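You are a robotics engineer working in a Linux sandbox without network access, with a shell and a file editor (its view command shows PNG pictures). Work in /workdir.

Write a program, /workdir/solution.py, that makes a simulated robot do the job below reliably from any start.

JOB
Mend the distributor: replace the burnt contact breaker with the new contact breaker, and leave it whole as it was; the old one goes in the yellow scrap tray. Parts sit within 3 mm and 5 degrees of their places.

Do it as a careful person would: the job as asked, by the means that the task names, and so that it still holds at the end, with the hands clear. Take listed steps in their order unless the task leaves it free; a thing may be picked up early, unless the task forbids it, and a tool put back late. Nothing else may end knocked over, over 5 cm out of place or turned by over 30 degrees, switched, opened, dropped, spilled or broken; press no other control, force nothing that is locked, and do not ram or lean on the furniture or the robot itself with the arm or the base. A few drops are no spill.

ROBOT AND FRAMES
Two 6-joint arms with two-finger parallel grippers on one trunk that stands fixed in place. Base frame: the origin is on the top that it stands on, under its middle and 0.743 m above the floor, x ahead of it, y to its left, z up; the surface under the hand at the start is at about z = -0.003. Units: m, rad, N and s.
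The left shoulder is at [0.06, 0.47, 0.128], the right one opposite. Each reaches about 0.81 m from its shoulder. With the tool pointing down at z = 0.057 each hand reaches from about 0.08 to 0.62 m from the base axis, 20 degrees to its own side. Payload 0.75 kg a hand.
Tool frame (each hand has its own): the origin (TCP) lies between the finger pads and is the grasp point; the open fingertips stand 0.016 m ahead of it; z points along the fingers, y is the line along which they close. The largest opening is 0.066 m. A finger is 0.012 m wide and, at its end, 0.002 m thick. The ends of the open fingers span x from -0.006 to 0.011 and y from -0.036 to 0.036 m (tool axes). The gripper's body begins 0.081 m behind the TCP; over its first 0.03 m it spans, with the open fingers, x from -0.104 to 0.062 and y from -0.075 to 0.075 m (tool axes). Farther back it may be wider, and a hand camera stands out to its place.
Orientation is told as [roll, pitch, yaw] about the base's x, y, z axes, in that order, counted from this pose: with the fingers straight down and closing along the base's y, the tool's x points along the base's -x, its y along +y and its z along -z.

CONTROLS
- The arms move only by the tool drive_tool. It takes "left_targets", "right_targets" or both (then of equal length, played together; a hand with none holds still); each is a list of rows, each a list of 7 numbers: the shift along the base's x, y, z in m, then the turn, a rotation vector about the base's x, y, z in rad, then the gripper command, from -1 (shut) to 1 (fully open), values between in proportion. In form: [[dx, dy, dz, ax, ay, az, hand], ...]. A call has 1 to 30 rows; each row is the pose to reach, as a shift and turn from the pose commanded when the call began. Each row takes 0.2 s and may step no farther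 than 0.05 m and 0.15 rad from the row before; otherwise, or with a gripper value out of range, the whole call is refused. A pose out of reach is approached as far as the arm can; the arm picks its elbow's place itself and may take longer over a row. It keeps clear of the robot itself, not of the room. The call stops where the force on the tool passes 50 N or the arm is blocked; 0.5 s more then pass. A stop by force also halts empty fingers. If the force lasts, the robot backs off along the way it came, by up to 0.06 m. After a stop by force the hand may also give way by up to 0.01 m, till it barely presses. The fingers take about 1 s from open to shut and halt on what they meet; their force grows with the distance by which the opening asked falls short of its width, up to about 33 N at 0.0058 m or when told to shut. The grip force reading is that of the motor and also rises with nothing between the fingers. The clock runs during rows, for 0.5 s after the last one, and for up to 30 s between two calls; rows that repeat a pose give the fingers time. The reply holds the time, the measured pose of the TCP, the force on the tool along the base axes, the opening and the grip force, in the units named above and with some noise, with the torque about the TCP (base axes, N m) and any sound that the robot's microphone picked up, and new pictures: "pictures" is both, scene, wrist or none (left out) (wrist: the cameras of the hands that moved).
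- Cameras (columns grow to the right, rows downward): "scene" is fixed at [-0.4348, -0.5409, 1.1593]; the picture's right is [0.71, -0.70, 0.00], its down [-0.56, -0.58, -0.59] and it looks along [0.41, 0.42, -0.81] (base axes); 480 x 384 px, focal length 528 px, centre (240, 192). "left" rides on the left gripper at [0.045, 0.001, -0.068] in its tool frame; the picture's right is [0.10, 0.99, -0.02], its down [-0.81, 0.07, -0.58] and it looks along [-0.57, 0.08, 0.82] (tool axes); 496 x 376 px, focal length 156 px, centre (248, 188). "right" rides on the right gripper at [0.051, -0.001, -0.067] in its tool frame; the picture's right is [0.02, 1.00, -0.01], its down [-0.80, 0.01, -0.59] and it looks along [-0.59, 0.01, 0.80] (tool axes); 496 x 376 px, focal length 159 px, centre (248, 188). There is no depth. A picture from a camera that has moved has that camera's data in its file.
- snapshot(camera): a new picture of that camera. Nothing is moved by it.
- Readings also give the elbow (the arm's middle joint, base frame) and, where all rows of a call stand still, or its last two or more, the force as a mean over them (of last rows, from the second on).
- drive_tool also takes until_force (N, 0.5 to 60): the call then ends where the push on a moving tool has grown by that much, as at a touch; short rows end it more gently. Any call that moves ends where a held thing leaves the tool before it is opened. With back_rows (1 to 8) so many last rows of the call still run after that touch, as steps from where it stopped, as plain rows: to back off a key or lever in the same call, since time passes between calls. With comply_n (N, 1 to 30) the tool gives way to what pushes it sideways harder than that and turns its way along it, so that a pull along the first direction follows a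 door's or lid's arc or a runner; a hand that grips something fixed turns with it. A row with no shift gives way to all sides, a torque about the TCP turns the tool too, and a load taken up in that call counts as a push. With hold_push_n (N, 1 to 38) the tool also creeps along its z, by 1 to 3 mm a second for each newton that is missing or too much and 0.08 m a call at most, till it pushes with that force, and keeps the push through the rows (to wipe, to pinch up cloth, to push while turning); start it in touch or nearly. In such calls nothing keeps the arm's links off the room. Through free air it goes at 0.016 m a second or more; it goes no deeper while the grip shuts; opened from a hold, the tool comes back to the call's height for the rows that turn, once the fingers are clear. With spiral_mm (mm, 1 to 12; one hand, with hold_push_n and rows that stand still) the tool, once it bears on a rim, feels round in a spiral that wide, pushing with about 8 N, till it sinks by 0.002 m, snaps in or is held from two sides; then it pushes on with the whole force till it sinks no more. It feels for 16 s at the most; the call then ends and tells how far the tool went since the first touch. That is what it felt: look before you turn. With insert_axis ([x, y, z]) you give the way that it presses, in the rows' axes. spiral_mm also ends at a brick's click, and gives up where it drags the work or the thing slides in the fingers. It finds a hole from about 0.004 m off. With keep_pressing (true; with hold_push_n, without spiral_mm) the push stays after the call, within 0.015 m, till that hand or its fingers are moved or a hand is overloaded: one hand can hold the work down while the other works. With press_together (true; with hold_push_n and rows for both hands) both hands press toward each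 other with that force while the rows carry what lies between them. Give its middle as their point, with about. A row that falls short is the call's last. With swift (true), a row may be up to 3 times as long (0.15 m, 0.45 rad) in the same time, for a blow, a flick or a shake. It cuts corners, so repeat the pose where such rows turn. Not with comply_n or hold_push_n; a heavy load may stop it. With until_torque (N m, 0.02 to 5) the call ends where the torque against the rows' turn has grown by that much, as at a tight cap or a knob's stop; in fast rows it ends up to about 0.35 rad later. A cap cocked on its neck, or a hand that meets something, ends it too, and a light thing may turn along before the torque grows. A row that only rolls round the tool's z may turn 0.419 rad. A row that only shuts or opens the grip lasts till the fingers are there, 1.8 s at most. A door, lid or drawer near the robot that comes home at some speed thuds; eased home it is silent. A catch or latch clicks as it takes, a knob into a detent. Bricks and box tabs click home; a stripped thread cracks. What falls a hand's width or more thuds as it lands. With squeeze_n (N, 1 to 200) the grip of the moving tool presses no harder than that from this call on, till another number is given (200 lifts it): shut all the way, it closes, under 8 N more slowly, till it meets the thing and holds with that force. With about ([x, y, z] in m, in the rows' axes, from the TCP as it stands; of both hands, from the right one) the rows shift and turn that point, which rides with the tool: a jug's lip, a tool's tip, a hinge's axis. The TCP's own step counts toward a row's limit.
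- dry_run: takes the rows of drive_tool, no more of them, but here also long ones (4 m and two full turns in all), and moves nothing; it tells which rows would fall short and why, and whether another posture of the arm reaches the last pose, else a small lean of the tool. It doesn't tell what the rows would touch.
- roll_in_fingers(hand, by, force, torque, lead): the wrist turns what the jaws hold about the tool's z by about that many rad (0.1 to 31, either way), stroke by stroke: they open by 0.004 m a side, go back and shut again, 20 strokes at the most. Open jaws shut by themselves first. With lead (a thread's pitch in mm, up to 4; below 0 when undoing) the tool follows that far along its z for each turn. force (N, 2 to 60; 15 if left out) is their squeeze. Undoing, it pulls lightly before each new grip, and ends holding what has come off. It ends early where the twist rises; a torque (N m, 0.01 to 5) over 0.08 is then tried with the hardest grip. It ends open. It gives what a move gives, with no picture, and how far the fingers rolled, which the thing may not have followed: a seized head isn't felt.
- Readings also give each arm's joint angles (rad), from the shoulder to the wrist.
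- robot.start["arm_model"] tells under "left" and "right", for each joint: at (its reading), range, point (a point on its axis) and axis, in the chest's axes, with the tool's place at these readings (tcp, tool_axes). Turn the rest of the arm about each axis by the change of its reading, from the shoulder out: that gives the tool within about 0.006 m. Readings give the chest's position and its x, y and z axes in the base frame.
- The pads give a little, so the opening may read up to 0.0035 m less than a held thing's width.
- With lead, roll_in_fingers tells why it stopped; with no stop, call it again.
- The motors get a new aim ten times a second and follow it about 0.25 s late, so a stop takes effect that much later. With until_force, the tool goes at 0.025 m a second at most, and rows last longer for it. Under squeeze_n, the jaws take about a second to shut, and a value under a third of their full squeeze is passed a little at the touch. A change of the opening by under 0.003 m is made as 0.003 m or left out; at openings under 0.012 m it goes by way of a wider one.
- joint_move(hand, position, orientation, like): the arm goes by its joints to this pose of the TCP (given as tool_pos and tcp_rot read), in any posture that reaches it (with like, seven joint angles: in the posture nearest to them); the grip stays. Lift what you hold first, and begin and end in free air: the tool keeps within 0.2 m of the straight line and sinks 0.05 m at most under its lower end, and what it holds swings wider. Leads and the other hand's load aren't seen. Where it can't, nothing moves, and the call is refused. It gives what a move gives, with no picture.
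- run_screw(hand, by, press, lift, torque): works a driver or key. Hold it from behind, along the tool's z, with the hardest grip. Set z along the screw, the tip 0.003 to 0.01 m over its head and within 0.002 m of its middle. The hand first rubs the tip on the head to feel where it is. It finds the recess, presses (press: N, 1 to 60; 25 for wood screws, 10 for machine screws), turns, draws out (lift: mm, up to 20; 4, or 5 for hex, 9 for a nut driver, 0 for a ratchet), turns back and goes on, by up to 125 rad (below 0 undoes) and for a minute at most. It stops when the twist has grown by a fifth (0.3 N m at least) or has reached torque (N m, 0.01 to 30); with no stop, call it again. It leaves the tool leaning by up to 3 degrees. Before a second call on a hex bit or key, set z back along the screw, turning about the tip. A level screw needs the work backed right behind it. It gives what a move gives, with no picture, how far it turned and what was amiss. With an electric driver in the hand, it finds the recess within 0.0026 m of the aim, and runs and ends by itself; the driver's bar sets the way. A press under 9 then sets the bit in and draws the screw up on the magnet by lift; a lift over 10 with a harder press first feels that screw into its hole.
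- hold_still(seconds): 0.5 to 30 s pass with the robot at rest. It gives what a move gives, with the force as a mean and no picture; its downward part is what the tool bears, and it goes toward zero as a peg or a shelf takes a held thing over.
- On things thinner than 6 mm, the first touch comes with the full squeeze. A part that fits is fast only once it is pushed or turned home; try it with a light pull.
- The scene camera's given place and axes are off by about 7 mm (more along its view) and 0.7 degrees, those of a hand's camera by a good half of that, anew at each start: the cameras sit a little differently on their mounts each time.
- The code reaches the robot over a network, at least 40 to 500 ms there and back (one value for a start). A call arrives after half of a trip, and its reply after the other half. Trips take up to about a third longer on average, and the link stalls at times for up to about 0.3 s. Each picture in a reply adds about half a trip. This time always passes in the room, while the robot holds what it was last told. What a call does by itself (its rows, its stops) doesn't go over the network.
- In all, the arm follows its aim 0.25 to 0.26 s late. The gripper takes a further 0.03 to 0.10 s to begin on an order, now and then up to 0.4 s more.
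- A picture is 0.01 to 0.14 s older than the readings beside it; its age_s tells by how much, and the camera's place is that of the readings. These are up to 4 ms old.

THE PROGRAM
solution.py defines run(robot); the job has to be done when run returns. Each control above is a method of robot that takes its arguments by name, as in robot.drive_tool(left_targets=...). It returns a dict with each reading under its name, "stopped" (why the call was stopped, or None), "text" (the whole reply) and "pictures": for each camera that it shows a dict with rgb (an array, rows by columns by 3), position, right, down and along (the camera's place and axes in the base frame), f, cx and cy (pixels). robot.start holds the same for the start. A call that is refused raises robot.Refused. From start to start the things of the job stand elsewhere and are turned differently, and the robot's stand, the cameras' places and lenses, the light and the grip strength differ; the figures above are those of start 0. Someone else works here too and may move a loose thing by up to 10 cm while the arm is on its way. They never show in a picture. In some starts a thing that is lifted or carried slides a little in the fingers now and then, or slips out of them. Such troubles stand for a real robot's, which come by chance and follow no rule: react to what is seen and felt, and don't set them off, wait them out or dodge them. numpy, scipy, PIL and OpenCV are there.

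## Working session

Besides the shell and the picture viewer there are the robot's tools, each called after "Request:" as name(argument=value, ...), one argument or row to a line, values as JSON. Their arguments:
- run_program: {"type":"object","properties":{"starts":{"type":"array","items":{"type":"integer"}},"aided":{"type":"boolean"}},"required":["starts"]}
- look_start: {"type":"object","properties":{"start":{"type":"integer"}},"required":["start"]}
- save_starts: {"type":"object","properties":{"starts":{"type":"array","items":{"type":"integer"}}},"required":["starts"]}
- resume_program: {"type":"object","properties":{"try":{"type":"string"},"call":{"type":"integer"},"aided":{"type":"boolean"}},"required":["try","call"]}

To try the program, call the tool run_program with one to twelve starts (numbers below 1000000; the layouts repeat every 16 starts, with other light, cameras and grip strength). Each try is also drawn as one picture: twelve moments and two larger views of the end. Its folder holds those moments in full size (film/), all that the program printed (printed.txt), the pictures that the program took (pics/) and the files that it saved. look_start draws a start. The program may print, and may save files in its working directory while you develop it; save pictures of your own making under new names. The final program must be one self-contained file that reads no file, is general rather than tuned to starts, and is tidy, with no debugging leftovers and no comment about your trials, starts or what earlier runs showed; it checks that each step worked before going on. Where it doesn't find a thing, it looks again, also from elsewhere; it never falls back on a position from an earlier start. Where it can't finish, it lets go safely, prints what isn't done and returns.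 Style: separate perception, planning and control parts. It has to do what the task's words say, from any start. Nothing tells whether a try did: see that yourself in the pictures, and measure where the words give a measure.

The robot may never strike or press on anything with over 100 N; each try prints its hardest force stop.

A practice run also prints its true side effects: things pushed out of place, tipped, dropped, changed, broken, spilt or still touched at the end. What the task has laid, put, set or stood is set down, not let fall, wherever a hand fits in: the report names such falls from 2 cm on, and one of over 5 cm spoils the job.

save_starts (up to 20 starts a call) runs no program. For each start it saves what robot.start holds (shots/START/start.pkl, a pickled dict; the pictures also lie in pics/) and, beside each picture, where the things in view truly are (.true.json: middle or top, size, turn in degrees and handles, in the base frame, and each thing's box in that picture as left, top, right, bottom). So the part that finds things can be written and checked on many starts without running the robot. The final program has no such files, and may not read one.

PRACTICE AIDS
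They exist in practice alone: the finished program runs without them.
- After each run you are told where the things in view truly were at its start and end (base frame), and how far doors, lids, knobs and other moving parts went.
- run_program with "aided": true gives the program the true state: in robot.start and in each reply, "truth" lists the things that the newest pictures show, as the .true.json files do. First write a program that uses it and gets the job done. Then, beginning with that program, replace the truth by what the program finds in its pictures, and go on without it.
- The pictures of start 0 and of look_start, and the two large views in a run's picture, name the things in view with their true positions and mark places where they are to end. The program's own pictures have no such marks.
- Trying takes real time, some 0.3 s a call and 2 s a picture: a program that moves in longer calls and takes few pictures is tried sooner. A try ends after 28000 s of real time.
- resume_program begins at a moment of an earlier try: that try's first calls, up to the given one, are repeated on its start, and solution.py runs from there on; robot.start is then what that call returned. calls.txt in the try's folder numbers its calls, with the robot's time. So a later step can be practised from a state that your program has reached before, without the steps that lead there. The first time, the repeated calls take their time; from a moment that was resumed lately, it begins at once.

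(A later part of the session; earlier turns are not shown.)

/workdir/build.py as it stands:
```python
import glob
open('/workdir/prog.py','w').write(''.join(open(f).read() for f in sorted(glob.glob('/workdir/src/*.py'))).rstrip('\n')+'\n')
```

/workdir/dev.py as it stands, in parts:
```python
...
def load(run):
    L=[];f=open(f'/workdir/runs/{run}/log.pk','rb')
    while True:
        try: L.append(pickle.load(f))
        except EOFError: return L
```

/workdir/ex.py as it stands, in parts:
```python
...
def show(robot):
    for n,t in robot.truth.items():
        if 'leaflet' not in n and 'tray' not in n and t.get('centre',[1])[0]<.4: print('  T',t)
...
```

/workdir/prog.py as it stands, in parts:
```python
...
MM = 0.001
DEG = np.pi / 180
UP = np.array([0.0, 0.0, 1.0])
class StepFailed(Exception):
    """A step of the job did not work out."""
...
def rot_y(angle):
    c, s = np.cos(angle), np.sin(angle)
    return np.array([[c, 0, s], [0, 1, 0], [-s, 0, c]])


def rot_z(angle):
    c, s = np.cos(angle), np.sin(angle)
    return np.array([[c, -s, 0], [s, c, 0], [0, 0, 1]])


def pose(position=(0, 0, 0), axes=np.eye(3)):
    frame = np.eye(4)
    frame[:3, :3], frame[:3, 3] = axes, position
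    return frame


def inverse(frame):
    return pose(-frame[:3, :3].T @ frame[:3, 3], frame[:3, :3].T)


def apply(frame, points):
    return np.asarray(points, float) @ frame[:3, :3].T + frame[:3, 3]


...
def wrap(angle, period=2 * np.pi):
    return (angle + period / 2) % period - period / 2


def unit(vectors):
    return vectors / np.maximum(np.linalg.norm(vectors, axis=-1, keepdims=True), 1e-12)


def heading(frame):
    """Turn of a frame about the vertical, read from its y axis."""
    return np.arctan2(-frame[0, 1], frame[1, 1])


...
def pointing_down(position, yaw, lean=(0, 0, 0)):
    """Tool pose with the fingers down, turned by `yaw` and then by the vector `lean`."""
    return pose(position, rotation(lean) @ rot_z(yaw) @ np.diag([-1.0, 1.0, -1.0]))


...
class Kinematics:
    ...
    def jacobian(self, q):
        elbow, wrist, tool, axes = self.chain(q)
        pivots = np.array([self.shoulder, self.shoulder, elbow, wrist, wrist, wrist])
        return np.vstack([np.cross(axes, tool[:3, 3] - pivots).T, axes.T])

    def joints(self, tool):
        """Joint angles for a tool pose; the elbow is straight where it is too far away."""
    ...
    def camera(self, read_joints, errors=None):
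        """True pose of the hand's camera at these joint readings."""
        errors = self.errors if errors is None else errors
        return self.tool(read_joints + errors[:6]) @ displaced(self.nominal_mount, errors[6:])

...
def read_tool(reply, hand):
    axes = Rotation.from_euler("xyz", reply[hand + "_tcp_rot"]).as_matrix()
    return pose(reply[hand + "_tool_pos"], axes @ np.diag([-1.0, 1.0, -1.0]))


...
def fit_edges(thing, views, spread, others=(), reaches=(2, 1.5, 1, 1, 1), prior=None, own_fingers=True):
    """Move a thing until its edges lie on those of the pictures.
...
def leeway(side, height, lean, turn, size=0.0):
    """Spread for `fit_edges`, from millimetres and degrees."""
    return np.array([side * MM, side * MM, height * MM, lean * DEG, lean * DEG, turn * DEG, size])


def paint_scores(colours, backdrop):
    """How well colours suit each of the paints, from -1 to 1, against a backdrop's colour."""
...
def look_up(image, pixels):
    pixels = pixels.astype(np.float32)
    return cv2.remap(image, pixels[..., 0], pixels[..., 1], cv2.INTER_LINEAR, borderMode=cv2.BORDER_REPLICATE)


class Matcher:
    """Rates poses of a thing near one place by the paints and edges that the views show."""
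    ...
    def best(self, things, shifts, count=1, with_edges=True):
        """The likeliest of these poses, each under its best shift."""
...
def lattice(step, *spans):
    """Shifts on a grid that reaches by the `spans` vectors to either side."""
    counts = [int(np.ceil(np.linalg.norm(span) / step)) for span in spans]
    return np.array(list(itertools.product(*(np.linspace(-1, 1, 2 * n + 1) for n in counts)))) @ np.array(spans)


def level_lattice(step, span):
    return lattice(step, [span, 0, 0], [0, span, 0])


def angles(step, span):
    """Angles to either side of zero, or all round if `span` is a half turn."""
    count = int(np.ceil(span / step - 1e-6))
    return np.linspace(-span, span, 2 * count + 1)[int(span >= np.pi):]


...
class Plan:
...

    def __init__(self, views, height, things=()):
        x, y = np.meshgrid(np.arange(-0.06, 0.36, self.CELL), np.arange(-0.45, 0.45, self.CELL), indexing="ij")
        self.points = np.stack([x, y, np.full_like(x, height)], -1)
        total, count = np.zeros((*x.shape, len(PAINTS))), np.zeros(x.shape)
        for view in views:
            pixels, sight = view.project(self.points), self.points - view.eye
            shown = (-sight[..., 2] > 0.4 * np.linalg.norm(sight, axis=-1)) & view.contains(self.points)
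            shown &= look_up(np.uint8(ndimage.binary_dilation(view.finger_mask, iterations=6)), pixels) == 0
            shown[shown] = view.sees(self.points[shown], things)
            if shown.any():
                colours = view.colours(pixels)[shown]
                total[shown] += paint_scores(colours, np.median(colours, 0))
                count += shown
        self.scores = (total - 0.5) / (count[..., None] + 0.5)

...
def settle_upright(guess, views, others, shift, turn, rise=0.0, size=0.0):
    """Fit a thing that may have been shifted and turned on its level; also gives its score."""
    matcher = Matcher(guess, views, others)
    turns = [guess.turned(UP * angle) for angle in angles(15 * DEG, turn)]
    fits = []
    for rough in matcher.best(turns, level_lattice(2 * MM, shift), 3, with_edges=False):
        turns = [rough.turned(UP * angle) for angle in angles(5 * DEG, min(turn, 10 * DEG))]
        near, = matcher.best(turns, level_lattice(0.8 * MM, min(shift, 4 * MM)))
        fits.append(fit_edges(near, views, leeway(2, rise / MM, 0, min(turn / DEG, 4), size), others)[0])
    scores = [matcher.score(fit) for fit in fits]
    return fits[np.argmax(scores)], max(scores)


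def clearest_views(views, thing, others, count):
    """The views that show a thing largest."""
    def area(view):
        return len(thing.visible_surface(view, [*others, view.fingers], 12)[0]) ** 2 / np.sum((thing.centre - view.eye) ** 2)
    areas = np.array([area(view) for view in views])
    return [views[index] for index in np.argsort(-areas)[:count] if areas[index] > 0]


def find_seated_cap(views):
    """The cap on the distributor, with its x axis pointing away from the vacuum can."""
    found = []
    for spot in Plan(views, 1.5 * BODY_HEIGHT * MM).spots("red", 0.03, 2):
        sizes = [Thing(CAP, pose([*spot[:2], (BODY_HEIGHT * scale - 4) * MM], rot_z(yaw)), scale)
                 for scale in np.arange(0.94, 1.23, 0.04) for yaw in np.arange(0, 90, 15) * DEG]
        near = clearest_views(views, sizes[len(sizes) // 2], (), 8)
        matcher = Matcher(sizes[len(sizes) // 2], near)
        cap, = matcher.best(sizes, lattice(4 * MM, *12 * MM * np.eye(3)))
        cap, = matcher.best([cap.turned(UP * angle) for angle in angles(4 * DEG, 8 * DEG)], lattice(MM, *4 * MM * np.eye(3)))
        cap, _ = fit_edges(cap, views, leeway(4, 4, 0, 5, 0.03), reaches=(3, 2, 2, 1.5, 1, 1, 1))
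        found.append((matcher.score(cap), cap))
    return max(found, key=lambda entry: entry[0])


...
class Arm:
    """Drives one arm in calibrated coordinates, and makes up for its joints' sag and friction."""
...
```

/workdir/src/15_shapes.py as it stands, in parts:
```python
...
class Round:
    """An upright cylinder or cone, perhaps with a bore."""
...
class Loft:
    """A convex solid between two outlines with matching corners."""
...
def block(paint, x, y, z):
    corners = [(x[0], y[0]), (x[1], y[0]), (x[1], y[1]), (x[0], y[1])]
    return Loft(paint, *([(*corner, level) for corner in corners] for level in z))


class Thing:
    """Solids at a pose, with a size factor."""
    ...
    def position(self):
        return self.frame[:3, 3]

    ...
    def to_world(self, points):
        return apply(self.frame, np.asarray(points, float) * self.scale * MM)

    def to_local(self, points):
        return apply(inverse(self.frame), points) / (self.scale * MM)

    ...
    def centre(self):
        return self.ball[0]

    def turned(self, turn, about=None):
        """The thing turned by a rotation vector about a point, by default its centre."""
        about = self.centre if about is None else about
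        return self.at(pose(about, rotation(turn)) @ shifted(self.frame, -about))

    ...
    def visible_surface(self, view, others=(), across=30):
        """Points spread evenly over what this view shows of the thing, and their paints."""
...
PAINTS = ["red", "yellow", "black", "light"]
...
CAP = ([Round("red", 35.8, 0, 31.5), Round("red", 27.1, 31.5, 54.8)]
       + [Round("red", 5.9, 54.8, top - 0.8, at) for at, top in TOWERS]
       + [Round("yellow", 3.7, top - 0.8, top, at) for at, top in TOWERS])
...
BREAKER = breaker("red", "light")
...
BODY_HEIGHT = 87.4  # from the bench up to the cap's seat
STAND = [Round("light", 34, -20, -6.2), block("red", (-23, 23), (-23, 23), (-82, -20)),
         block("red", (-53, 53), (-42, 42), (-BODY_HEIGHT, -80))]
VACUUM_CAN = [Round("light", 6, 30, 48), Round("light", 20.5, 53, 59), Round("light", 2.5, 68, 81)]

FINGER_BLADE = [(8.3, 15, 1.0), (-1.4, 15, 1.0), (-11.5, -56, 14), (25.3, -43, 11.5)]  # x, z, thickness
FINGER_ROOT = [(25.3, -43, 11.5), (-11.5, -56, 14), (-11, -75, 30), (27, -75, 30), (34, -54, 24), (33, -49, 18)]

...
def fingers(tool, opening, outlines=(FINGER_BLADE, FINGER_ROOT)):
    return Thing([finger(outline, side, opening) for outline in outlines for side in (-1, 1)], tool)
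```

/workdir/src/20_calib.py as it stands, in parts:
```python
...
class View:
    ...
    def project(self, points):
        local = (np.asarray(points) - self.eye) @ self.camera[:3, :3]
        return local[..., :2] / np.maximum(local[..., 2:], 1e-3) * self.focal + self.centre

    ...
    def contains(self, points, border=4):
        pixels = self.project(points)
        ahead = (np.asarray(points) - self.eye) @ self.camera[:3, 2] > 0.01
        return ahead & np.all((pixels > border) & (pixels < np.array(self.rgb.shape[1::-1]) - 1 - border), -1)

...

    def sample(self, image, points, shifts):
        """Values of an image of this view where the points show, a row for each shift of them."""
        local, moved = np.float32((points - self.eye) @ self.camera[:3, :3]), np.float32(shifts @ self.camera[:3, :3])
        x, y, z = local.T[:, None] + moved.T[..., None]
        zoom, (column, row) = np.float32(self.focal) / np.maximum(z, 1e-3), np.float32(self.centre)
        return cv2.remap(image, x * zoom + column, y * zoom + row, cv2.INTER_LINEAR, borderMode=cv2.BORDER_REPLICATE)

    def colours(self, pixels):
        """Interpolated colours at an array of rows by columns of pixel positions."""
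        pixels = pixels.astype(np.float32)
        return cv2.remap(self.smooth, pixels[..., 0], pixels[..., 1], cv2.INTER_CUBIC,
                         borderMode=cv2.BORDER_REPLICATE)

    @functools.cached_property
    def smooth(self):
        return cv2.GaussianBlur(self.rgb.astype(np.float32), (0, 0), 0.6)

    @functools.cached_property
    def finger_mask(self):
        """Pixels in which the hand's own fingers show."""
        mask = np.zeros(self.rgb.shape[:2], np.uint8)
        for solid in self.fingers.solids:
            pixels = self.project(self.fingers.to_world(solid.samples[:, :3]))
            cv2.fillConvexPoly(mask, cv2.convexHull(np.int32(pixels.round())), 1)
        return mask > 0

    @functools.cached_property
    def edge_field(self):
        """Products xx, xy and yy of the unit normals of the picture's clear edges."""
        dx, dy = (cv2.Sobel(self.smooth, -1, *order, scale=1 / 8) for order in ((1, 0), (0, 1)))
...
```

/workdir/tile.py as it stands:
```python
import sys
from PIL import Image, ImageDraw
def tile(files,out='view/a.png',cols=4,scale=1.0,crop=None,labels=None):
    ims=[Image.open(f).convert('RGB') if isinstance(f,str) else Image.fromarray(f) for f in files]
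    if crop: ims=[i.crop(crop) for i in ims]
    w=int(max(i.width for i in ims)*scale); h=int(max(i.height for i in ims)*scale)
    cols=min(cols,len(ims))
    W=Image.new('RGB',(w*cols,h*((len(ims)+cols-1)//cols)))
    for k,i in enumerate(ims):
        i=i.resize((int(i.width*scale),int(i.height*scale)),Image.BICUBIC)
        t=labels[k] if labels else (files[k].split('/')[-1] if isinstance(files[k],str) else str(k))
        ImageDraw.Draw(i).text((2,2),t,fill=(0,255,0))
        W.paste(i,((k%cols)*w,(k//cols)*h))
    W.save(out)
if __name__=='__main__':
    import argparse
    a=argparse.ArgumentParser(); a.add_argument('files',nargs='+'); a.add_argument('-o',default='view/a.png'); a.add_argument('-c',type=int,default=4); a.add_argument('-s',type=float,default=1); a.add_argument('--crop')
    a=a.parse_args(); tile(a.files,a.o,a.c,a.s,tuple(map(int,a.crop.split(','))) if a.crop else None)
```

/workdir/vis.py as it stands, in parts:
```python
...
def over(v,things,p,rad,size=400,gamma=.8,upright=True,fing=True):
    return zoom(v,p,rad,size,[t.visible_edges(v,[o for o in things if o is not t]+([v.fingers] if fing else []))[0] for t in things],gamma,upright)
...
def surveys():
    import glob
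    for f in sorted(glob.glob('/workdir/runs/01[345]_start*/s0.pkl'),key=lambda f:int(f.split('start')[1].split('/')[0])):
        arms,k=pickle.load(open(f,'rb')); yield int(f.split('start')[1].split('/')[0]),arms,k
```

```bash
cd /workdir && cat > src/40_find.py <<'E'
# ======================================================================================
# Perception: finding things
# ======================================================================================

class TopView:
    """The paints of the working area on one level, from sight lines that pass the known things."""

    CELL = 2 * MM

    def __init__(self, views, height, floor, things=()):
        x, y = np.meshgrid(np.arange(-0.08, 0.36, self.CELL), np.arange(-0.45, 0.45, self.CELL), indexing="ij")
        self.points = np.stack([x, y, np.full_like(x, height)], -1)
        total, count = np.zeros((*x.shape, len(PAINTS))), np.zeros(x.shape)
        for view in views:
            pixels, sight = view.project(self.points), self.points - view.eye
            shown = (-sight[..., 2] > 0.4 * np.linalg.norm(sight, axis=-1)) & view.contains(self.points)
            shown &= look_up(np.uint8(ndimage.binary_dilation(view.mask([*things, view.fingers]), iterations=2)), pixels) == 0
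            if shown.any():
                colours = view.colours(pixels)[shown]
                total[shown] += paint_scores(colours, np.median(colours, 0))
                count += shown
        self.scores = (total - 0.5) / (count[..., None] + 0.5)

    def spots(self, paint, radius, count):
        """Middles of the patches that look most like this paint."""
        score = ndimage.gaussian_filter(self.scores[..., PAINTS.index(paint)], radius / 2 / self.CELL)
        peaks = (score == ndimage.maximum_filter(score, int(4 * radius / self.CELL))) & (score > -0.7)
        return self.points[peaks][np.argsort(-score[peaks])][:count]

    def largest_patch(self, paint):
        labels, _ = ndimage.label(ndimage.binary_opening(self.scores[..., PAINTS.index(paint)] > 0.4, iterations=2))
        sizes = np.bincount(labels.ravel())[1:]
        return self.points[labels == 1 + sizes.argmax()] if len(sizes) else np.zeros((0, 3))


def settle_upright(guess, views, others, shift, turn, rise=0.0, size=0.0):
    """Fit a thing that may have been shifted and turned on its level; also gives its score."""
    matcher = Matcher(guess, views, others)
    turns = [guess.turned(UP * angle) for angle in angles(15 * DEG, turn)]
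    fits = []
    for rough in matcher.best(turns, level_lattice(2 * MM, shift), 3, with_edges=False):
        turns = [rough.turned(UP * angle) for angle in angles(5 * DEG, min(turn, 10 * DEG))]
        near, = matcher.best(turns, level_lattice(0.8 * MM, min(shift, 4 * MM)))
        fits.append(fit_edges(near, views, leeway(2, rise / MM, 0, min(turn / DEG, 4), size), others)[0])
    scores = [matcher.score(fit) for fit in fits]
    return fits[np.argmax(scores)], max(scores)


def clearest_views(views, thing, others, count):
    """The views that show a thing largest."""
    def area(view):
        return len(thing.visible_surface(view, [*others, view.fingers], 12)[0]) ** 2 / np.sum((thing.centre - view.eye) ** 2)
    areas = np.array([area(view) for view in views])
    return [views[index] for index in np.argsort(-areas)[:count] if areas[index] > 0]


def find_seated_cap(views):
    """The cap on the distributor, with its x axis pointing away from the vacuum can."""
    for spot in TopView(views, 1.5 * BODY_HEIGHT * MM, 0).spots("red", 0.03, 3):
        sizes = [Thing(CAP, pose([*spot[:2], BODY_HEIGHT * scale * MM]), scale) for scale in np.arange(0.94, 1.23, 0.04)]
        middling = sizes[len(sizes) // 2]
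        matcher = Matcher(middling, clearest_views(views, middling, (), 8))
        cap, = matcher.best(sizes, lattice(4 * MM, *np.diag([12, 12, 20]) * MM), with_edges=False)
        variants = [Thing(CAP, cap.turned(UP * angle).frame, cap.scale * factor)
                    for angle in np.arange(0, 90, 15) * DEG for factor in (0.97, 1, 1.03, 1.06)]
        cap, = matcher.best(variants, lattice(3 * MM, *6 * MM * np.eye(3)))
        cap, = matcher.best([cap.turned(UP * angle) for angle in angles(4 * DEG, 8 * DEG)], lattice(MM, *2 * MM * np.eye(3)))
        cap, _ = fit_edges(cap, views, leeway(4, 4, 0, 5, 0.03), reaches=(3, 2, 2, 1.5, 1, 1, 1))
        if matcher.score(cap) > 1.2:
            return max((cap.turned(UP * quarter * np.pi / 2, cap.position) for quarter in range(4)),
                       key=lambda turned: stand_score(turned, views))
    raise StepFailed("the distributor is not in sight")


def stand_score(cap, views):
    """How well the views show the distributor's foot and vacuum can where this cap has them."""
    score = 0
    for thing, other in itertools.permutations(stand_under(cap)):
        score += Matcher(thing, clearest_views(views, thing, [cap, other], 5), [cap, other]).score(thing)
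    print('     stand', round(heading(cap.frame) / DEG), score)
    return score


def find_leaflet(cloud, floor):
    """A wedge behind the board on which most of the cloud's points lie."""
    points = cloud[(cloud[:, 2] > floor + 0.02) & (cloud[:, 2] < 0.4) & (np.hypot(cloud[:, 0] - 0.2, cloud[:, 1]) < 0.45)]
    if len(points) < 30:
        raise StepFailed("the leaflet's stand is not in sight")
    a, b, c = points[np.random.default_rng(0).integers(len(points), size=(3, 300))]
    normals = unit(np.cross(b - a, c - a) + 1e-9)
    level = np.abs(normals @ points.T - np.sum(normals * a, 1)[:, None]) < 4 * MM
    board = points[level[level.sum(1).argmax()]]
    normal = np.linalg.svd(board - board.mean(0), full_matrices=False)[2][2]
    normal *= np.sign(normal[0])
    frame = pose([*board.mean(0)[:2], floor], rot_z(np.arctan2(normal[1], normal[0])))
    local = apply(inverse(frame), board) / MM
    top, slope = local[:, 2].max() + 20, -normal[2] / np.hypot(*normal[:2])
    foot, ridge = slope * (np.array([0, top]) - local[:, 2].mean())
    profile = [(foot, 0), (ridge, top), (ridge + 60, top), (ridge + 60, 0)]
    ends = local[:, 1].min() - 35, local[:, 1].max() + 35
    return Thing([Loft("light", *([(x, end, z) for x, z in profile] for end in ends))], frame)


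def find_tray(views, floor, things):
    """The yellow tray, or None."""
    patch = TopView(views, floor + TRAY_HEIGHT * MM, floor, things).largest_patch("yellow")
    if len(patch) * TopView.CELL ** 2 < 0.06 ** 2:
        return None
    middle, sides, angle = cv2.minAreaRect(np.float32(patch[:, :2] / MM))
    return Thing(tray(*sides), pose([*np.multiply(middle, MM), floor], rot_z(angle * DEG)))


E
python - <<'E'
p='/workdir/src/15_shapes.py'; s=open(p).read()
s=s.replace('''
FINGER_BLADE =''','''TRAY_HEIGHT, TRAY_FLOOR, TRAY_WALL = 25, 4, 5


def stand_under(cap):
    """Foot and vacuum can of the distributor on which this cap sits."""
    can = cap.frame @ pose(-23 * cap.scale * MM * UP, rot_y(-np.pi / 2))
    return [Thing(STAND, cap.frame, cap.scale), Thing(VACUUM_CAN, can, cap.scale)]


def tray(length, width):
    x, y, z = np.array([-length, length]) / 2, np.array([-width, width]) / 2, (0, TRAY_HEIGHT)
    return ([block("yellow", x, y, (0, TRAY_FLOOR))]
            + [block("yellow", (end, end - np.sign(end) * TRAY_WALL), y, z) for end in x]
            + [block("yellow", x, (end, end - np.sign(end) * TRAY_WALL), z) for end in y])


FINGER_BLADE =''',1)
open(p,'w').write(s)
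p='/workdir/src/20_calib.py'; s=open(p).read()
s=s.replace('''    @functools.cached_property
    def finger_mask(self):
        """Pixels in which the hand's own fingers show."""
        mask = np.zeros(self.rgb.shape[:2], np.uint8)
        for solid in self.fingers.solids:
            pixels = self.project(self.fingers.to_world(solid.samples[:, :3]))
            cv2.fillConvexPoly(mask, cv2.convexHull(np.int32(pixels.round())), 1)
        return mask > 0
''','''    @functools.cached_property
    def finger_mask(self):
        return self.mask([self.fingers])
''')
s=s.replace('''    def sample(self, image''','''    def mask(self, things):
        """Pixels in which these things show."""
        mask = np.zeros(self.rgb.shape[:2], np.uint8)
        for thing in things:
            for solid in thing.solids:
                points = thing.to_world(solid.samples[:, :3])
                points = points[(points - self.eye) @ self.camera[:3, 2] > 0.005]
                if len(points):
                    cv2.fillConvexPoly(mask, cv2.convexHull(np.int32(self.project(points).round())), 1)
        return mask > 0

    def sample(self, image''')
open(p,'w').write(s)
E
python build.py; cat > t10.py <<'E'
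from vis import *
import time
R={}
for n,arms,k in surveys():
    V=k['V']; t=k['truth']['distributor cap']; t0=time.time()
    c=find_seated_cap(V); p0=np.r_[t['centre'][:2],t['foot_top_z'][0]]; floor=c.position[2]-BODY_HEIGHT*MM*c.scale
    print(n,(c.position-p0)/MM,'%.1f'%(wrap(heading(c.frame)-t['yaw']*DEG)/DEG),'%.3f'%(c.scale*.075/t['size'][0]),'table err %.1f'%((floor-k['truth']['contact breaker']['foot_top_z'][0])/MM),'%.1fs'%(time.time()-t0))
    L=find_leaflet(k['cloud'],floor); things=[c,*stand_under(c),L]
    tr=find_tray(V,floor,things); t=k['truth']['scrap tray']; loc=tr.to_local(tr.outline)
    print('   tray',(tr.position[:2]-t['centre'][:2])/MM,np.ptp(loc,axis=0),t['size'],wrap(heading(tr.frame)/DEG-t['yaw'],90),'%.1fs'%(time.time()-t0))
    R[n]=(c.frame,c.scale)
pickle.dump(R,open('caps.pkl','wb'))
E
python t10.py
```

```text
     stand 1 1.2832493234065534
     stand 91 1.113206097412177
     stand -179 0.8155764690193161
     stand -89 2.9274702794185856
32 [-5.30  0.76 -0.74] -0.4 1.004 table err -1.5 4.0s
   tray [-6.38  1.87] [113.41  88.72  25.00] [0.111, 0.088, 0.026] 0.234832763671875 4.5s
     stand -1 0.5909671159438143
     stand 89 1.2103891213667826
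     stand 179 1.0539929491943023
     stand -91 2.491094213672323
33 [ 5.98 -0.31  1.46] 0.4 1.001 table err 1.9 4.3s
   tray [5.58 1.45] [125.51  97.80  25.00] [0.121, 0.094, 0.027] -0.24051666259765625 4.8s
     stand 4 1.3363055405657251
     stand 94 1.239071504649977
     stand -176 1.0637065741542133
     stand -86 3.0160064470436114
34 [0.43 0.81 0.45] -0.6 1.000 table err 0.9 4.0s
   tray [-2.00  1.00] [124.61  92.72  25.00] [0.12, 0.09, 0.027] -0.4623260498046875 4.5s
     stand 0 0.9949065464604366
     stand 90 1.1502711549983426
     stand -180 1.139384428402419
     stand -90 2.9057965085293893
35 [ 1.65  2.23 -0.06] -0.7 1.003 table err 0.4 4.0s
   tray [-3.11  3.36] [132.48  92.46  25.00] [0.129, 0.09, 0.024] -1.2034454345703125 4.5s
     stand -2 1.2346181990605334
     stand 88 1.0662050206103342
     stand 178 1.066952353932291
     stand -92 2.803102594732322
36 [-3.31  1.64  1.89] 0.5 0.998 table err 1.7 3.9s
   tray [-1.35  2.41] [ 96.04 116.90  25.00] [0.116, 0.094, 0.024] 1.0362443923950195 4.5s
     stand 4 1.3586238153322387
     stand 94 1.1794660791177465
     stand -176 1.1258264359261099
     stand -86 2.6684452986084035
37 [5.00 1.67 1.01] -0.3 1.001 table err 0.7 4.6s
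   tray [4.60 4.20] [125.32  86.83  25.00] [0.124, 0.085, 0.027] 0.8788986206054688 5.1s
     stand 0 0.8507696407800003
     stand 90 1.1080445795474556
     stand -180 0.9631917689400428
     stand -90 2.442335440888068
38 [2.26 3.34 1.18] 0.2 1.004 table err 0.9 4.7s
   tray [6.00 4.00] [ 90.00 120.00  25.00] [0.12, 0.09, 0.025] 1.0 5.4s
     stand -1 1.0135155301653693
     stand 89 1.0783727647666175
     stand 179 1.0412719662636925
     stand -91 2.941069980851635
39 [0.64 0.36 2.01] -1.3 0.989 table err 2.7 4.6s
   tray [-1.48  1.32] [ 90.06 119.27  25.00] [0.118, 0.088, 0.026] -1.0856170654296875 5.2s
     stand 0 1.4056219649916393
     stand 90 1.2255453348056373
     stand -180 0.8055340511135194
     stand -90 2.7386765503577504
40 [-1.20 -0.30  0.53] 0.3 1.004 table err 0.8 4.8s
   tray [-2.44  2.11] [127.97  97.42  25.00] [0.129, 0.097, 0.025] 0.480194091796875 5.4s
     stand -4 1.0904004741381912
     stand 86 0.8996619043296405
     stand 176 1.136535793626244
     stand -94 2.6782484249055507
41 [1.18 0.68 1.33] 0.8 0.992 table err 2.3 4.5s
   tray [4.12 2.31] [100.70 125.30  25.00] [0.125, 0.097, 0.025] -0.012786865234375 5.1s
     stand -1 1.2706782308047855
     stand 89 0.9848347554090259
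     stand 179 0.730941669221115
     stand -91 2.9462985089247082
42 [-6.06  3.29  0.42] 1.2 1.000 table err 0.7 4.6s
   tray [-2.00  6.00] [120.00 100.00  25.00] [0.118, 0.096, 0.025] 4.0 5.2s
     stand 2 1.1779796782279197
     stand 92 1.1223103074932572
     stand -178 0.8804067474509645
     stand -88 2.716633398080319
43 [ 7.53 -1.54  0.57] -0.5 0.998 table err 0.7 4.6s
   tray [5.58 1.21] [127.52  90.63  25.00] [0.128, 0.089, 0.024] -0.20259857177734375 5.2s
     stand -5 0.9695937469689229
     stand 85 1.1448996462116157
     stand 175 1.5014496871926972
     stand -95 2.5420561894255687
45 [-3.83  0.94  1.86] 0.1 1.003 table err 1.8 4.7s
   tray [-2.70  2.22] [116.39  97.00  25.00] [0.116, 0.096, 0.025] -0.5376777648925781 5.4s
     stand -2 1.4335176680513397
     stand 88 1.0960900594665206
     stand 178 1.104956853377827
     stand -92 2.902024235549306
46 [ 3.63 -0.34  0.61] -1.4 1.000 table err 0.8 4.6s
   tray [-3.87  1.89] [123.37  89.34  25.00] [0.124, 0.09, 0.024] -0.9946212768554688 5.2s
     stand 6 1.0189646930922809
     stand 96 1.10594605564595
     stand -174 0.6402883304299707
     stand -84 2.9456284983901924
47 [2.13 0.28 2.05] 1.5 0.984 table err 3.6 4.6s
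   tray [6.43 1.16] [113.30  87.46  25.00] [0.114, 0.085, 0.024] 0.3401913642883301 5.1s
```

```bash
cd /workdir && python - <<'E'
p='/workdir/src/15_shapes.py'; s=open(p).read()
s=s.replace('''
FINGER_BLADE =''','''
def robot_mounts():
    """The mast between the arms, and the arms' feet."""
    return [Thing([Round("light", 52, -20, 50), Round("light", 41, 50, 95)], pose()),
            Thing([Round("light", 19, 0, 300)], pose([0, 0, 0.09], rot_y(-18 * DEG))),
            *(Thing([block("black", (-45, 165), (-120, 120), (-20, 80))], pose([0, side * 0.47, 0])) for side in (-1, 1))]


FINGER_BLADE =''',1).replace("\n\n\n\ndef robot_mounts","\n\n\ndef robot_mounts")
open(p,'w').write(s)
p='/workdir/src/40_find.py'; s=open(p).read()
s=s.replace("    print('     stand', round(heading(cap.frame) / DEG), score)\n","")
s=s.replace("def __init__(self, views, height, floor, things=()):","def __init__(self, views, height, things=()):").replace("BODY_HEIGHT * MM, 0).spots","BODY_HEIGHT * MM).spots").replace("TRAY_HEIGHT * MM, floor, things)","TRAY_HEIGHT * MM, things)")
open(p,'w').write(s)
E
python build.py; cat > t14.py <<'E'
from vis import *
import time
R=pickle.load(open('caps.pkl','rb')); ims=[]; zs=[]
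for n,arms,k in surveys():
    V=k['V']; c=Thing(CAP,*R[n]); floor=c.position[2]-BODY_HEIGHT*MM*c.scale; t0=time.time()
    L=find_leaflet(k['cloud'],floor); things=[c,*stand_under(c),L,*robot_mounts()]
    things.append(find_tray(V,floor,things[:4]))
    t=k['truth']['contact breaker']; g=c.position[:2]-k['truth']['distributor cap']['centre'][:2]
    tv=TopView(V,floor+.013*c.scale,things)
    im=np.uint8(127+127*tv.scores[::-1,::-1][...,[0,3,2]]); ims.append(im)
    print(n,'%.1fs'%(time.time()-t0))
    for i,sp in enumerate(tv.spots('red',.005,3)):
        gs=Thing(BREAKER,pose([*sp[:2],floor]),c.scale); vs=clearest_views(V,gs,things,6)
        b,sc=settle_upright(gs,vs,things,.014,np.pi,.002)
        print('   ',(sp[:2]-g-t['centre'][:2])/MM,'->',(b.centre[:2]-g-t['centre'][:2])/MM,'%.0f'%wrap(heading(b.frame)/DEG-t['yaw'],360),'score %.2f'%sc,'%.1fs'%(time.time()-t0))
        if i==0: zs+=[over(v,[b],b.centre,.03,200) for v in vs[:2]]
tile(ims,'view/a.png',4); tile(zs,'view/b.png',8)
E
python t14.py
```

```text
32 1.2s
    [7.30 0.24] -> [-0.27 -0.75] 1 score 1.80 2.6s
    [-80.70 254.24] -> [-96.61 257.37] -90 score 0.12 3.8s
    [-76.70 240.24] -> [-95.91 232.38] 81 score 0.09 4.9s
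33 1.3s
    [-3.98 -8.69] -> [ 1.38 -0.19] 0 score 1.88 2.8s
34 1.3s
    [ 5.57 -5.81] -> [-0.24  0.29] -2 score 1.59 2.7s
35 1.2s
    [4.35 7.77] -> [-2.08  0.89] 2 score 1.65 2.7s
36 1.2s
    [-5.69 -9.64] -> [ 0.72 -0.70] -0 score 1.68 2.7s
37 1.3s
    [-9.00 -4.67] -> [-0.83 -0.07] 2 score 1.76 2.7s
38 1.2s
    [-7.26 -2.34] -> [ 1.35 -1.88] 0 score 1.51 2.6s
39 1.1s
    [4.36 7.64] -> [ 0.86 -0.74] 0 score 1.25 2.5s
40 1.0s
    [ 1.20 -9.70] -> [0.07 0.27] 0 score 1.74 2.3s
41 1.0s
    [7.82 5.32] -> [-0.69  1.26] 5 score 1.52 2.4s
42 1.1s
    [ 8.06 -7.29] -> [2.34 0.99] -0 score 1.58 2.5s
43 1.1s
    [-7.53 -5.46] -> [-0.62  1.06] -0 score 1.44 2.4s
45 1.1s
    [-8.17  3.06] -> [ 0.20 -1.56] 0 score 1.28 2.4s
46 1.1s
    [ 0.37 -8.66] -> [-2.15  0.71] -5 score 1.34 2.4s
47 1.1s
    [  0.87 -10.28] -> [-1.49 -1.41] 1 score 1.84 2.4s
```

View /workdir/view/a.png

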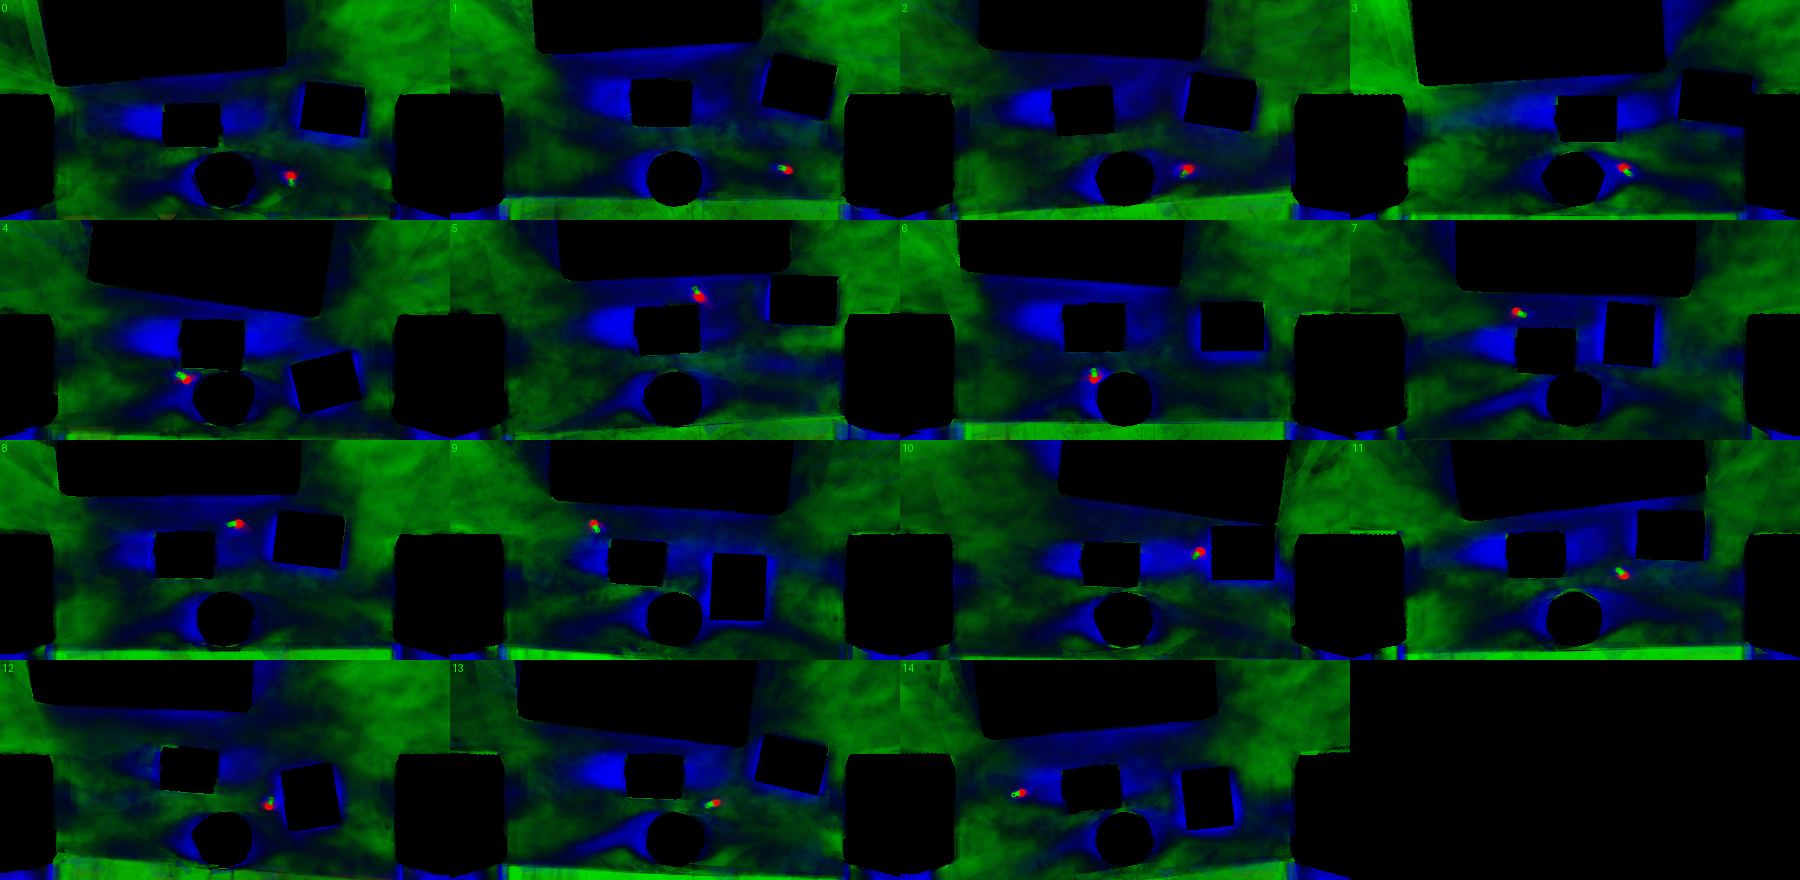

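View /workdir/view/b.png

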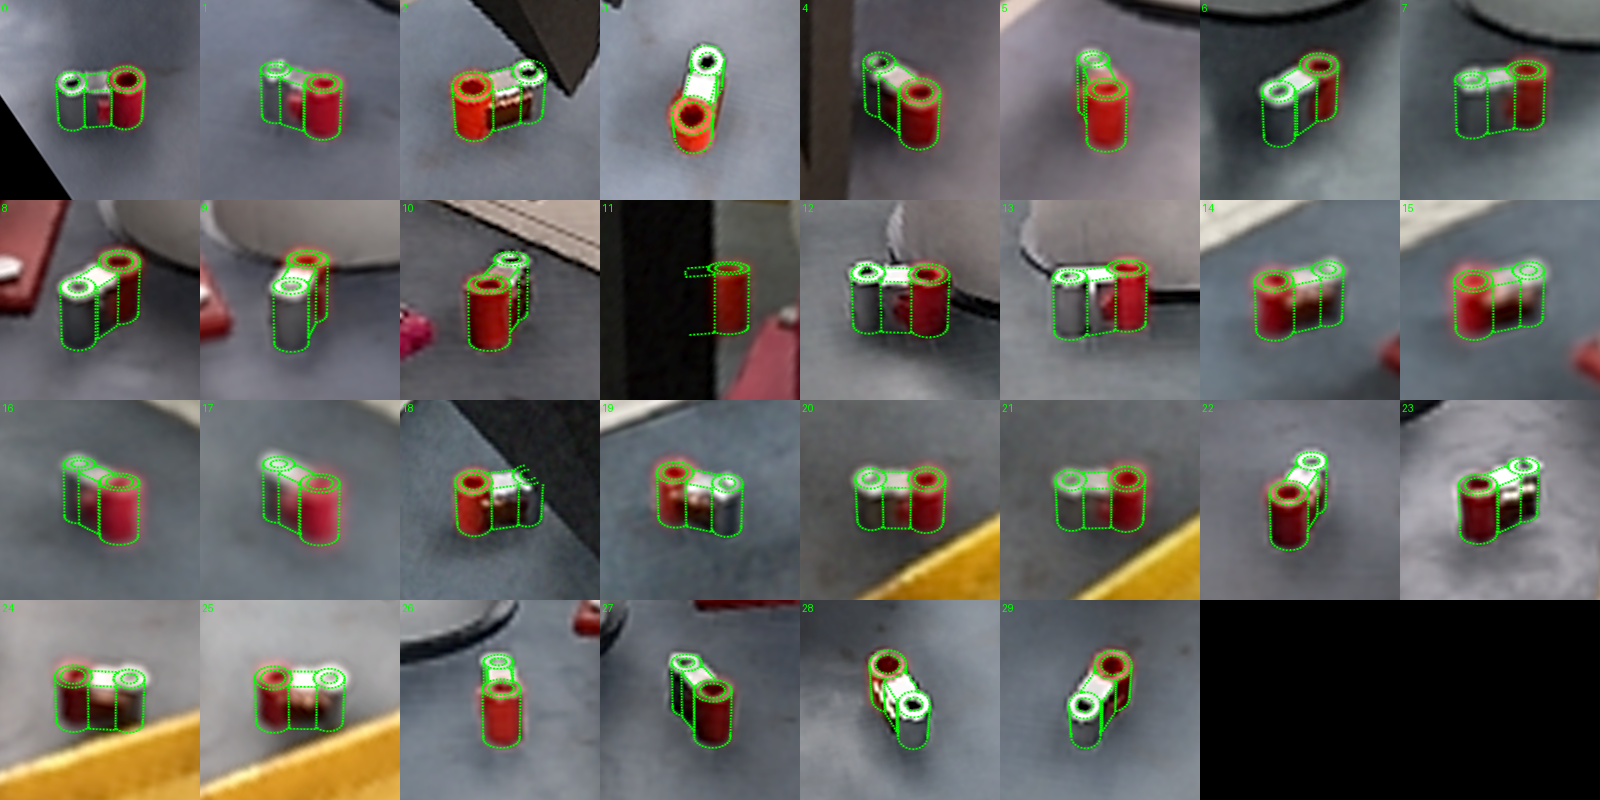

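```bash
cd /workdir
ls runs; python - <<'E'
from vis import *
from dev import load
L=load('012_start6')
for n,name,k,d in L:
    if 'heard' in d.get('text','') or d.get('stopped'):
        print(n,name,{a:b for a,b in d.items() if not a.startswith(('left_','right_','chest','pictures','truth','text','arm_model'))}); print(d['text'][-300:])
L=load('007_start6')
for n,name,k,d in L:
    if 'heard' in d.get('text','') or d.get('stopped'):
        print(n,name,{a:b for a,b in d.items() if not a.startswith(('left_','right_','chest','pictures','truth','text','arm_model'))}); print(d['text'][:300])
n,arms,k=next(surveys())
for a in arms:
    print(a.kin.limits.T, a.kin.lengths, a.kin.joints(pointing_down([.12,.02,.15],-a.side*1.4)))
E
```

```text
002_start0
004_start0
004_start13
004_start6
005_start0
005_start13
005_start17
005_start6
006_start0
006_start6
007_start6
008_start13
008_start6
009_start6
010_start6
011_start6
012_start6
013_start32
013_start33
013_start34
013_start35
013_start36
013_start37
013_start38
013_start39
014_start40
014_start41
014_start42
014_start43
014_start45
014_start46
014_start47
015_start32
015_start33
015_start34
015_start35
105 drive_tool {'stopped': None, 'time_s': 761.8, "left joints allow a turn about the tool's z of": [2.793, -3.142], 'heard': 'snap'}
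r_force: 0.0
right_joint angles: [0.457, -0.621, 0.0, 1.876, -0.033, 1.929, 0.424]
right_elbow: [-0.0531, -0.5259, 0.4071]
left joints allow a turn about the tool's z of: [2.793, -3.142]
chest position: [0.0002, -0.0, 0.128]
chest axes: [[1.0, 0.0, 0.0], [0.0, 1.0, 0.0], [0.0, 0.0, 1.0]]
heard: snap
205 drive_tool {'stopped': None, 'time_s': 859.3, "left joints allow a turn about the tool's z of": [2.793, -3.142], 'heard': 'snap'}
: 0.1
right_joint angles: [0.457, -0.621, 0.0, 1.876, -0.033, 1.929, 0.424]
right_elbow: [-0.0531, -0.5259, 0.4071]
left joints allow a turn about the tool's z of: [2.793, -3.142]
chest position: [0.0002, -0.0, 0.128]
chest axes: [[1.0, 0.0, 0.0001], [0.0, 1.0, 0.0], [-0.0001, 0.0, 1.0]]
heard: snap
127 drive_tool {'stopped': None, 'time_s': 150.6, "left joints allow a turn about the tool's z of": [4.363, -1.571], 'heard': 'pop'}
time_s: 150.6
left_tool_pos: [0.1374, 0.0544, 0.1715]
left_tcp_rot: [0.004, 0.047, 0.002]
left_contact_force: [-1.1, 4.0, -3.0]
left_moment: [-0.14, 0.01, 0.0]
left_gripper_width: 0.0583
left_finger_force: 30.3
left_joint angles: [1.365, 0.234, 0.0, 1.456, 0.045, 1.466, 1.361]
left_elbow: [0.0861, 0
133 drive_tool {'stopped': 'stopped in row 4 (left hand): the held thing left the tool; the commanded pose is now the measured one', 'time_s': 155.8, "left joints allow a turn about the tool's z of": [4.363, -1.745], 'stopped in row 4 (left hand)': 'the held thing left the tool; the commanded pose is now the measured one'}
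time_s: 155.8
left_tool_pos: [0.1313, 0.1317, 0.225]
left_tcp_rot: [0.0, 0.047, -0.024]
left_contact_force: [-0.5, -2.2, 1.3]
left_moment: [0.17, 0.07, 0.02]
left_gripper_width: 0.0
left_finger_force: 23.5
left_joint angles: [1.337, -0.038, 0.0, 1.627, 0.047, 1.566, 1.311]
left_elbow: [0.0711, 0.422
158 drive_tool {'stopped': 'stopped in row 5 (left hand): the force on the tool passed its limit at 61 N (the readings are from after the stop); the commanded pose is now the measured one', 'time_s': 186.0, "left joints allow a turn about the tool's z of": [3.665, -2.269], 'stops so far': '1, the hardest at 61 N', 'stopped in row 5 (left hand)': 'the force on the tool passed its limit at 61 N (the readings are from after the stop); the commanded pose is now the measured one'}
time_s: 186.0
left_tool_pos: [0.1396, 0.0693, 0.1822]
left_tcp_rot: [-0.01, 0.08, -0.663]
left_contact_force: [0.8, 3.6, 6.3]
left_moment: [-0.09, 0.18, -0.12]
left_gripper_width: 0.065
left_finger_force: 0.0
left_joint angles: [1.346, 0.211, 0.0, 1.452, 0.059, 1.536, 0.677]
left_elbow: [0.0871, 0.3
[[-3.05 -1.62 -0.16 -3.05 -1.83 -3.06]
 [ 3.05  1.42  2.91  3.06  2.20  3.05]] [0.31 0.30 0.20] [-1.44  0.54  1.17  0.00  1.43 -0.04]
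[[-3.05 -1.62 -0.16 -3.06 -1.83 -3.05]
 [ 3.05  1.42  2.91  3.05  2.20  3.06]] [0.31 0.30 0.20] [1.45 0.69 0.93 0.00 1.52 0.05]
```

```bash
cd /workdir && python - <<'E'
from vis import *
from dev import load
L=load('012_start6')
arms,k=pickle.load(open('runs/012_start6/s5.pkl','rb')); kin=arms[0].kin
for rng in (range(96,110),range(186,210)):
  cum=np.zeros(6)
  for i in rng:
    n,name,kk,d=L[i]
    if name!='drive_tool': continue
    cum+=kk['left_targets'][-1][:6]
    print(n,cum[:3]*1000,np.array(d['left_tool_pos'])*1000,np.array(d['left_tcp_rot'])*1000,d['left_contact_force'],d['left_gripper_width'],d.get('heard'))
q=kin.joints(read_tool(d,'left')); J=kin.jacobian(q); print(J@(Arm.SAG*J[2])*1000)
E
```

```text
96 [ 0.01  0.00 -2.00] [138.00  51.30 160.30] [  -37.00    -7.00 -1571.00] [0.4, -0.3, 2.4] 0.0239 None
97 [ 0.02  0.00 -4.01] [138.10  51.00 158.50] [  -37.00    -7.00 -1573.00] [-0.5, -0.9, 3.0] 0.0239 None
98 [ 0.03  0.00 -6.01] [137.90  50.30 157.70] [  -39.00   -12.00 -1571.00] [0.0, -1.7, 5.2] 0.0239 None
99 [ 0.04  0.00 -8.02] [137.80  49.60 154.40] [  -40.00   -11.00 -1571.00] [-0.3, -0.6, 3.2] 0.0239 None
100 [  0.05   0.00 -10.02] [137.40  49.70 152.40] [  -40.00   -12.00 -1571.00] [-0.5, -3.7, 2.7] 0.0239 None
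101 [  0.07   0.00 -12.02] [137.40  49.80 151.10] [  -40.00   -12.00 -1571.00] [-0.1, -1.5, 2.7] 0.0239 None
102 [  0.08   0.01 -14.03] [137.50  49.80 148.60] [  -40.00   -12.00 -1571.00] [0.7, -1.8, 3.5] 0.0239 None
103 [  0.09   0.01 -16.03] [137.60  49.80 146.80] [  -38.00   -14.00 -1571.00] [1.8, -4.1, 7.3] 0.0239 None
104 [  0.10   0.01 -18.04] [137.70  49.70 146.80] [  -38.00   -14.00 -1571.00] [0.7, -2.3, 8.5] 0.0239 None
105 [  0.12   0.01 -20.04] [137.70  49.20 145.80] [  -39.00   -17.00 -1571.00] [1.1, -3.8, 11.7] 0.0239 snap
106 [  0.13   0.01 -22.05] [137.70  49.30 145.80] [  -38.00   -19.00 -1571.00] [-0.4, -2.0, 15.4] 0.0239 None
108 [  0.43  -1.67 -11.44] [137.60  49.10 145.80] [  -40.00    -9.00 -1572.00] [-1.0, 2.8, -2.5] 0.0239 None
109 [  0.43  -1.67 -11.44] [137.70  49.20 145.80] [  -39.00    -9.00 -1572.00] [-0.8, -1.1, 0.4] 0.04 None
186 [ 0.01 -0.00 -2.00] [137.90  52.00 164.30] [  -44.00    -5.00 -1574.00] [0.0, -0.5, 2.3] 0.0605 None
187 [ 0.02 -0.00 -4.01] [138.00  52.00 162.30] [  -44.00    -6.00 -1572.00] [-0.3, -0.2, 3.0] 0.0605 None
188 [ 0.03 -0.00 -6.01] [137.90  52.50 159.40] [  -44.00    -4.00 -1572.00] [0.0, -0.9, 1.7] 0.0605 None
189 [ 0.04 -0.00 -8.01] [138.10  51.80 158.00] [  -44.00    -2.00 -1573.00] [0.0, -0.2, 1.4] 0.0605 None
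190 [  0.05  -0.00 -10.02] [138.20  52.30 155.10] [  -44.00    -2.00 -1571.00] [0.3, -0.7, 2.2] 0.0605 None
191 [  0.06  -0.00 -12.02] [138.20  51.80 154.10] [  -44.00    -6.00 -1571.00] [0.5, -0.6, 1.8] 0.0605 None
192 [  0.07  -0.00 -14.03] [138.10  51.60 152.50] [  -44.00    -6.00 -1571.00] [0.5, -0.9, 2.0] 0.0605 None
193 [  0.08  -0.00 -16.03] [138.00  51.20 151.70] [  -44.00    -7.00 -1571.00] [-0.3, -0.4, 7.0] 0.0605 None
194 [  0.09   0.00 -18.04] [138.00  51.10 151.30] [  -44.00    -7.00 -1571.00] [-0.3, -1.3, 12.3] 0.0605 None
195 [  0.10   0.00 -20.04] [138.00  51.20 151.30] [  -44.00   -10.00 -1569.00] [0.3, 0.6, 14.2] 0.0605 None
197 [  0.10   0.00 -21.04] [137.90  51.30 151.30] [  -44.00   -12.00 -1569.00] [-0.9, 1.4, 14.3] 0.0605 None
198 [  0.11   0.00 -22.05] [137.90  51.40 151.30] [  -42.00   -14.00 -1569.00] [-0.2, 1.5, 15.8] 0.0605 None
199 [  0.12   0.00 -23.05] [137.90  51.50 151.20] [  -42.00   -16.00 -1569.00] [-1.2, 2.0, 17.8] 0.0605 None
200 [  0.12   0.00 -24.05] [137.90  51.60 151.20] [  -42.00   -17.00 -1569.00] [-1.7, 2.8, 17.2] 0.0605 None
201 [  0.13   0.01 -25.05] [137.90  51.50 151.20] [  -42.00   -21.00 -1569.00] [-0.2, 2.9, 18.4] 0.0605 None
202 [  0.13   0.01 -26.06] [137.80  51.60 151.00] [  -42.00   -22.00 -1569.00] [0.3, 2.5, 18.7] 0.0605 None
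203 [  0.14   0.01 -27.06] [137.80  51.40 150.80] [  -40.00   -25.00 -1569.00] [-1.4, 3.3, 20.1] 0.0605 None
204 [  0.15   0.01 -28.06] [137.80  51.40 150.80] [  -40.00   -25.00 -1569.00] [-0.9, 5.5, 21.6] 0.0605 None
205 [  0.15   0.01 -29.06] [137.70  52.20 149.70] [  -42.00   -21.00 -1569.00] [-1.8, 7.3, 22.3] 0.0605 snap
206 [  0.16   0.01 -30.07] [137.70  52.20 149.70] [  -40.00   -24.00 -1569.00] [-1.7, 5.0, 22.8] 0.0605 None
207 [  0.17   0.01 -31.07] [137.70  52.20 149.60] [  -40.00   -24.00 -1569.00] [-1.9, 6.5, 23.5] 0.0605 None
208 [  0.17   0.01 -32.07] [137.80  52.00 148.90] [  -40.00   -28.00 -1569.00] [-1.0, 5.8, 24.2] 0.0607 NoneTraceback (most recent call last):
  File "<stdin>", line 12, in <module>
  File "/workdir/prog.py", line 179, in read_tool
    axes = Rotation.from_euler("xyz", reply[hand + "_tcp_rot"]).as_matrix()
                                      ~~~~~^^^^^^^^^^^^^^^^^^^
KeyError: 'left_tcp_rot'
```

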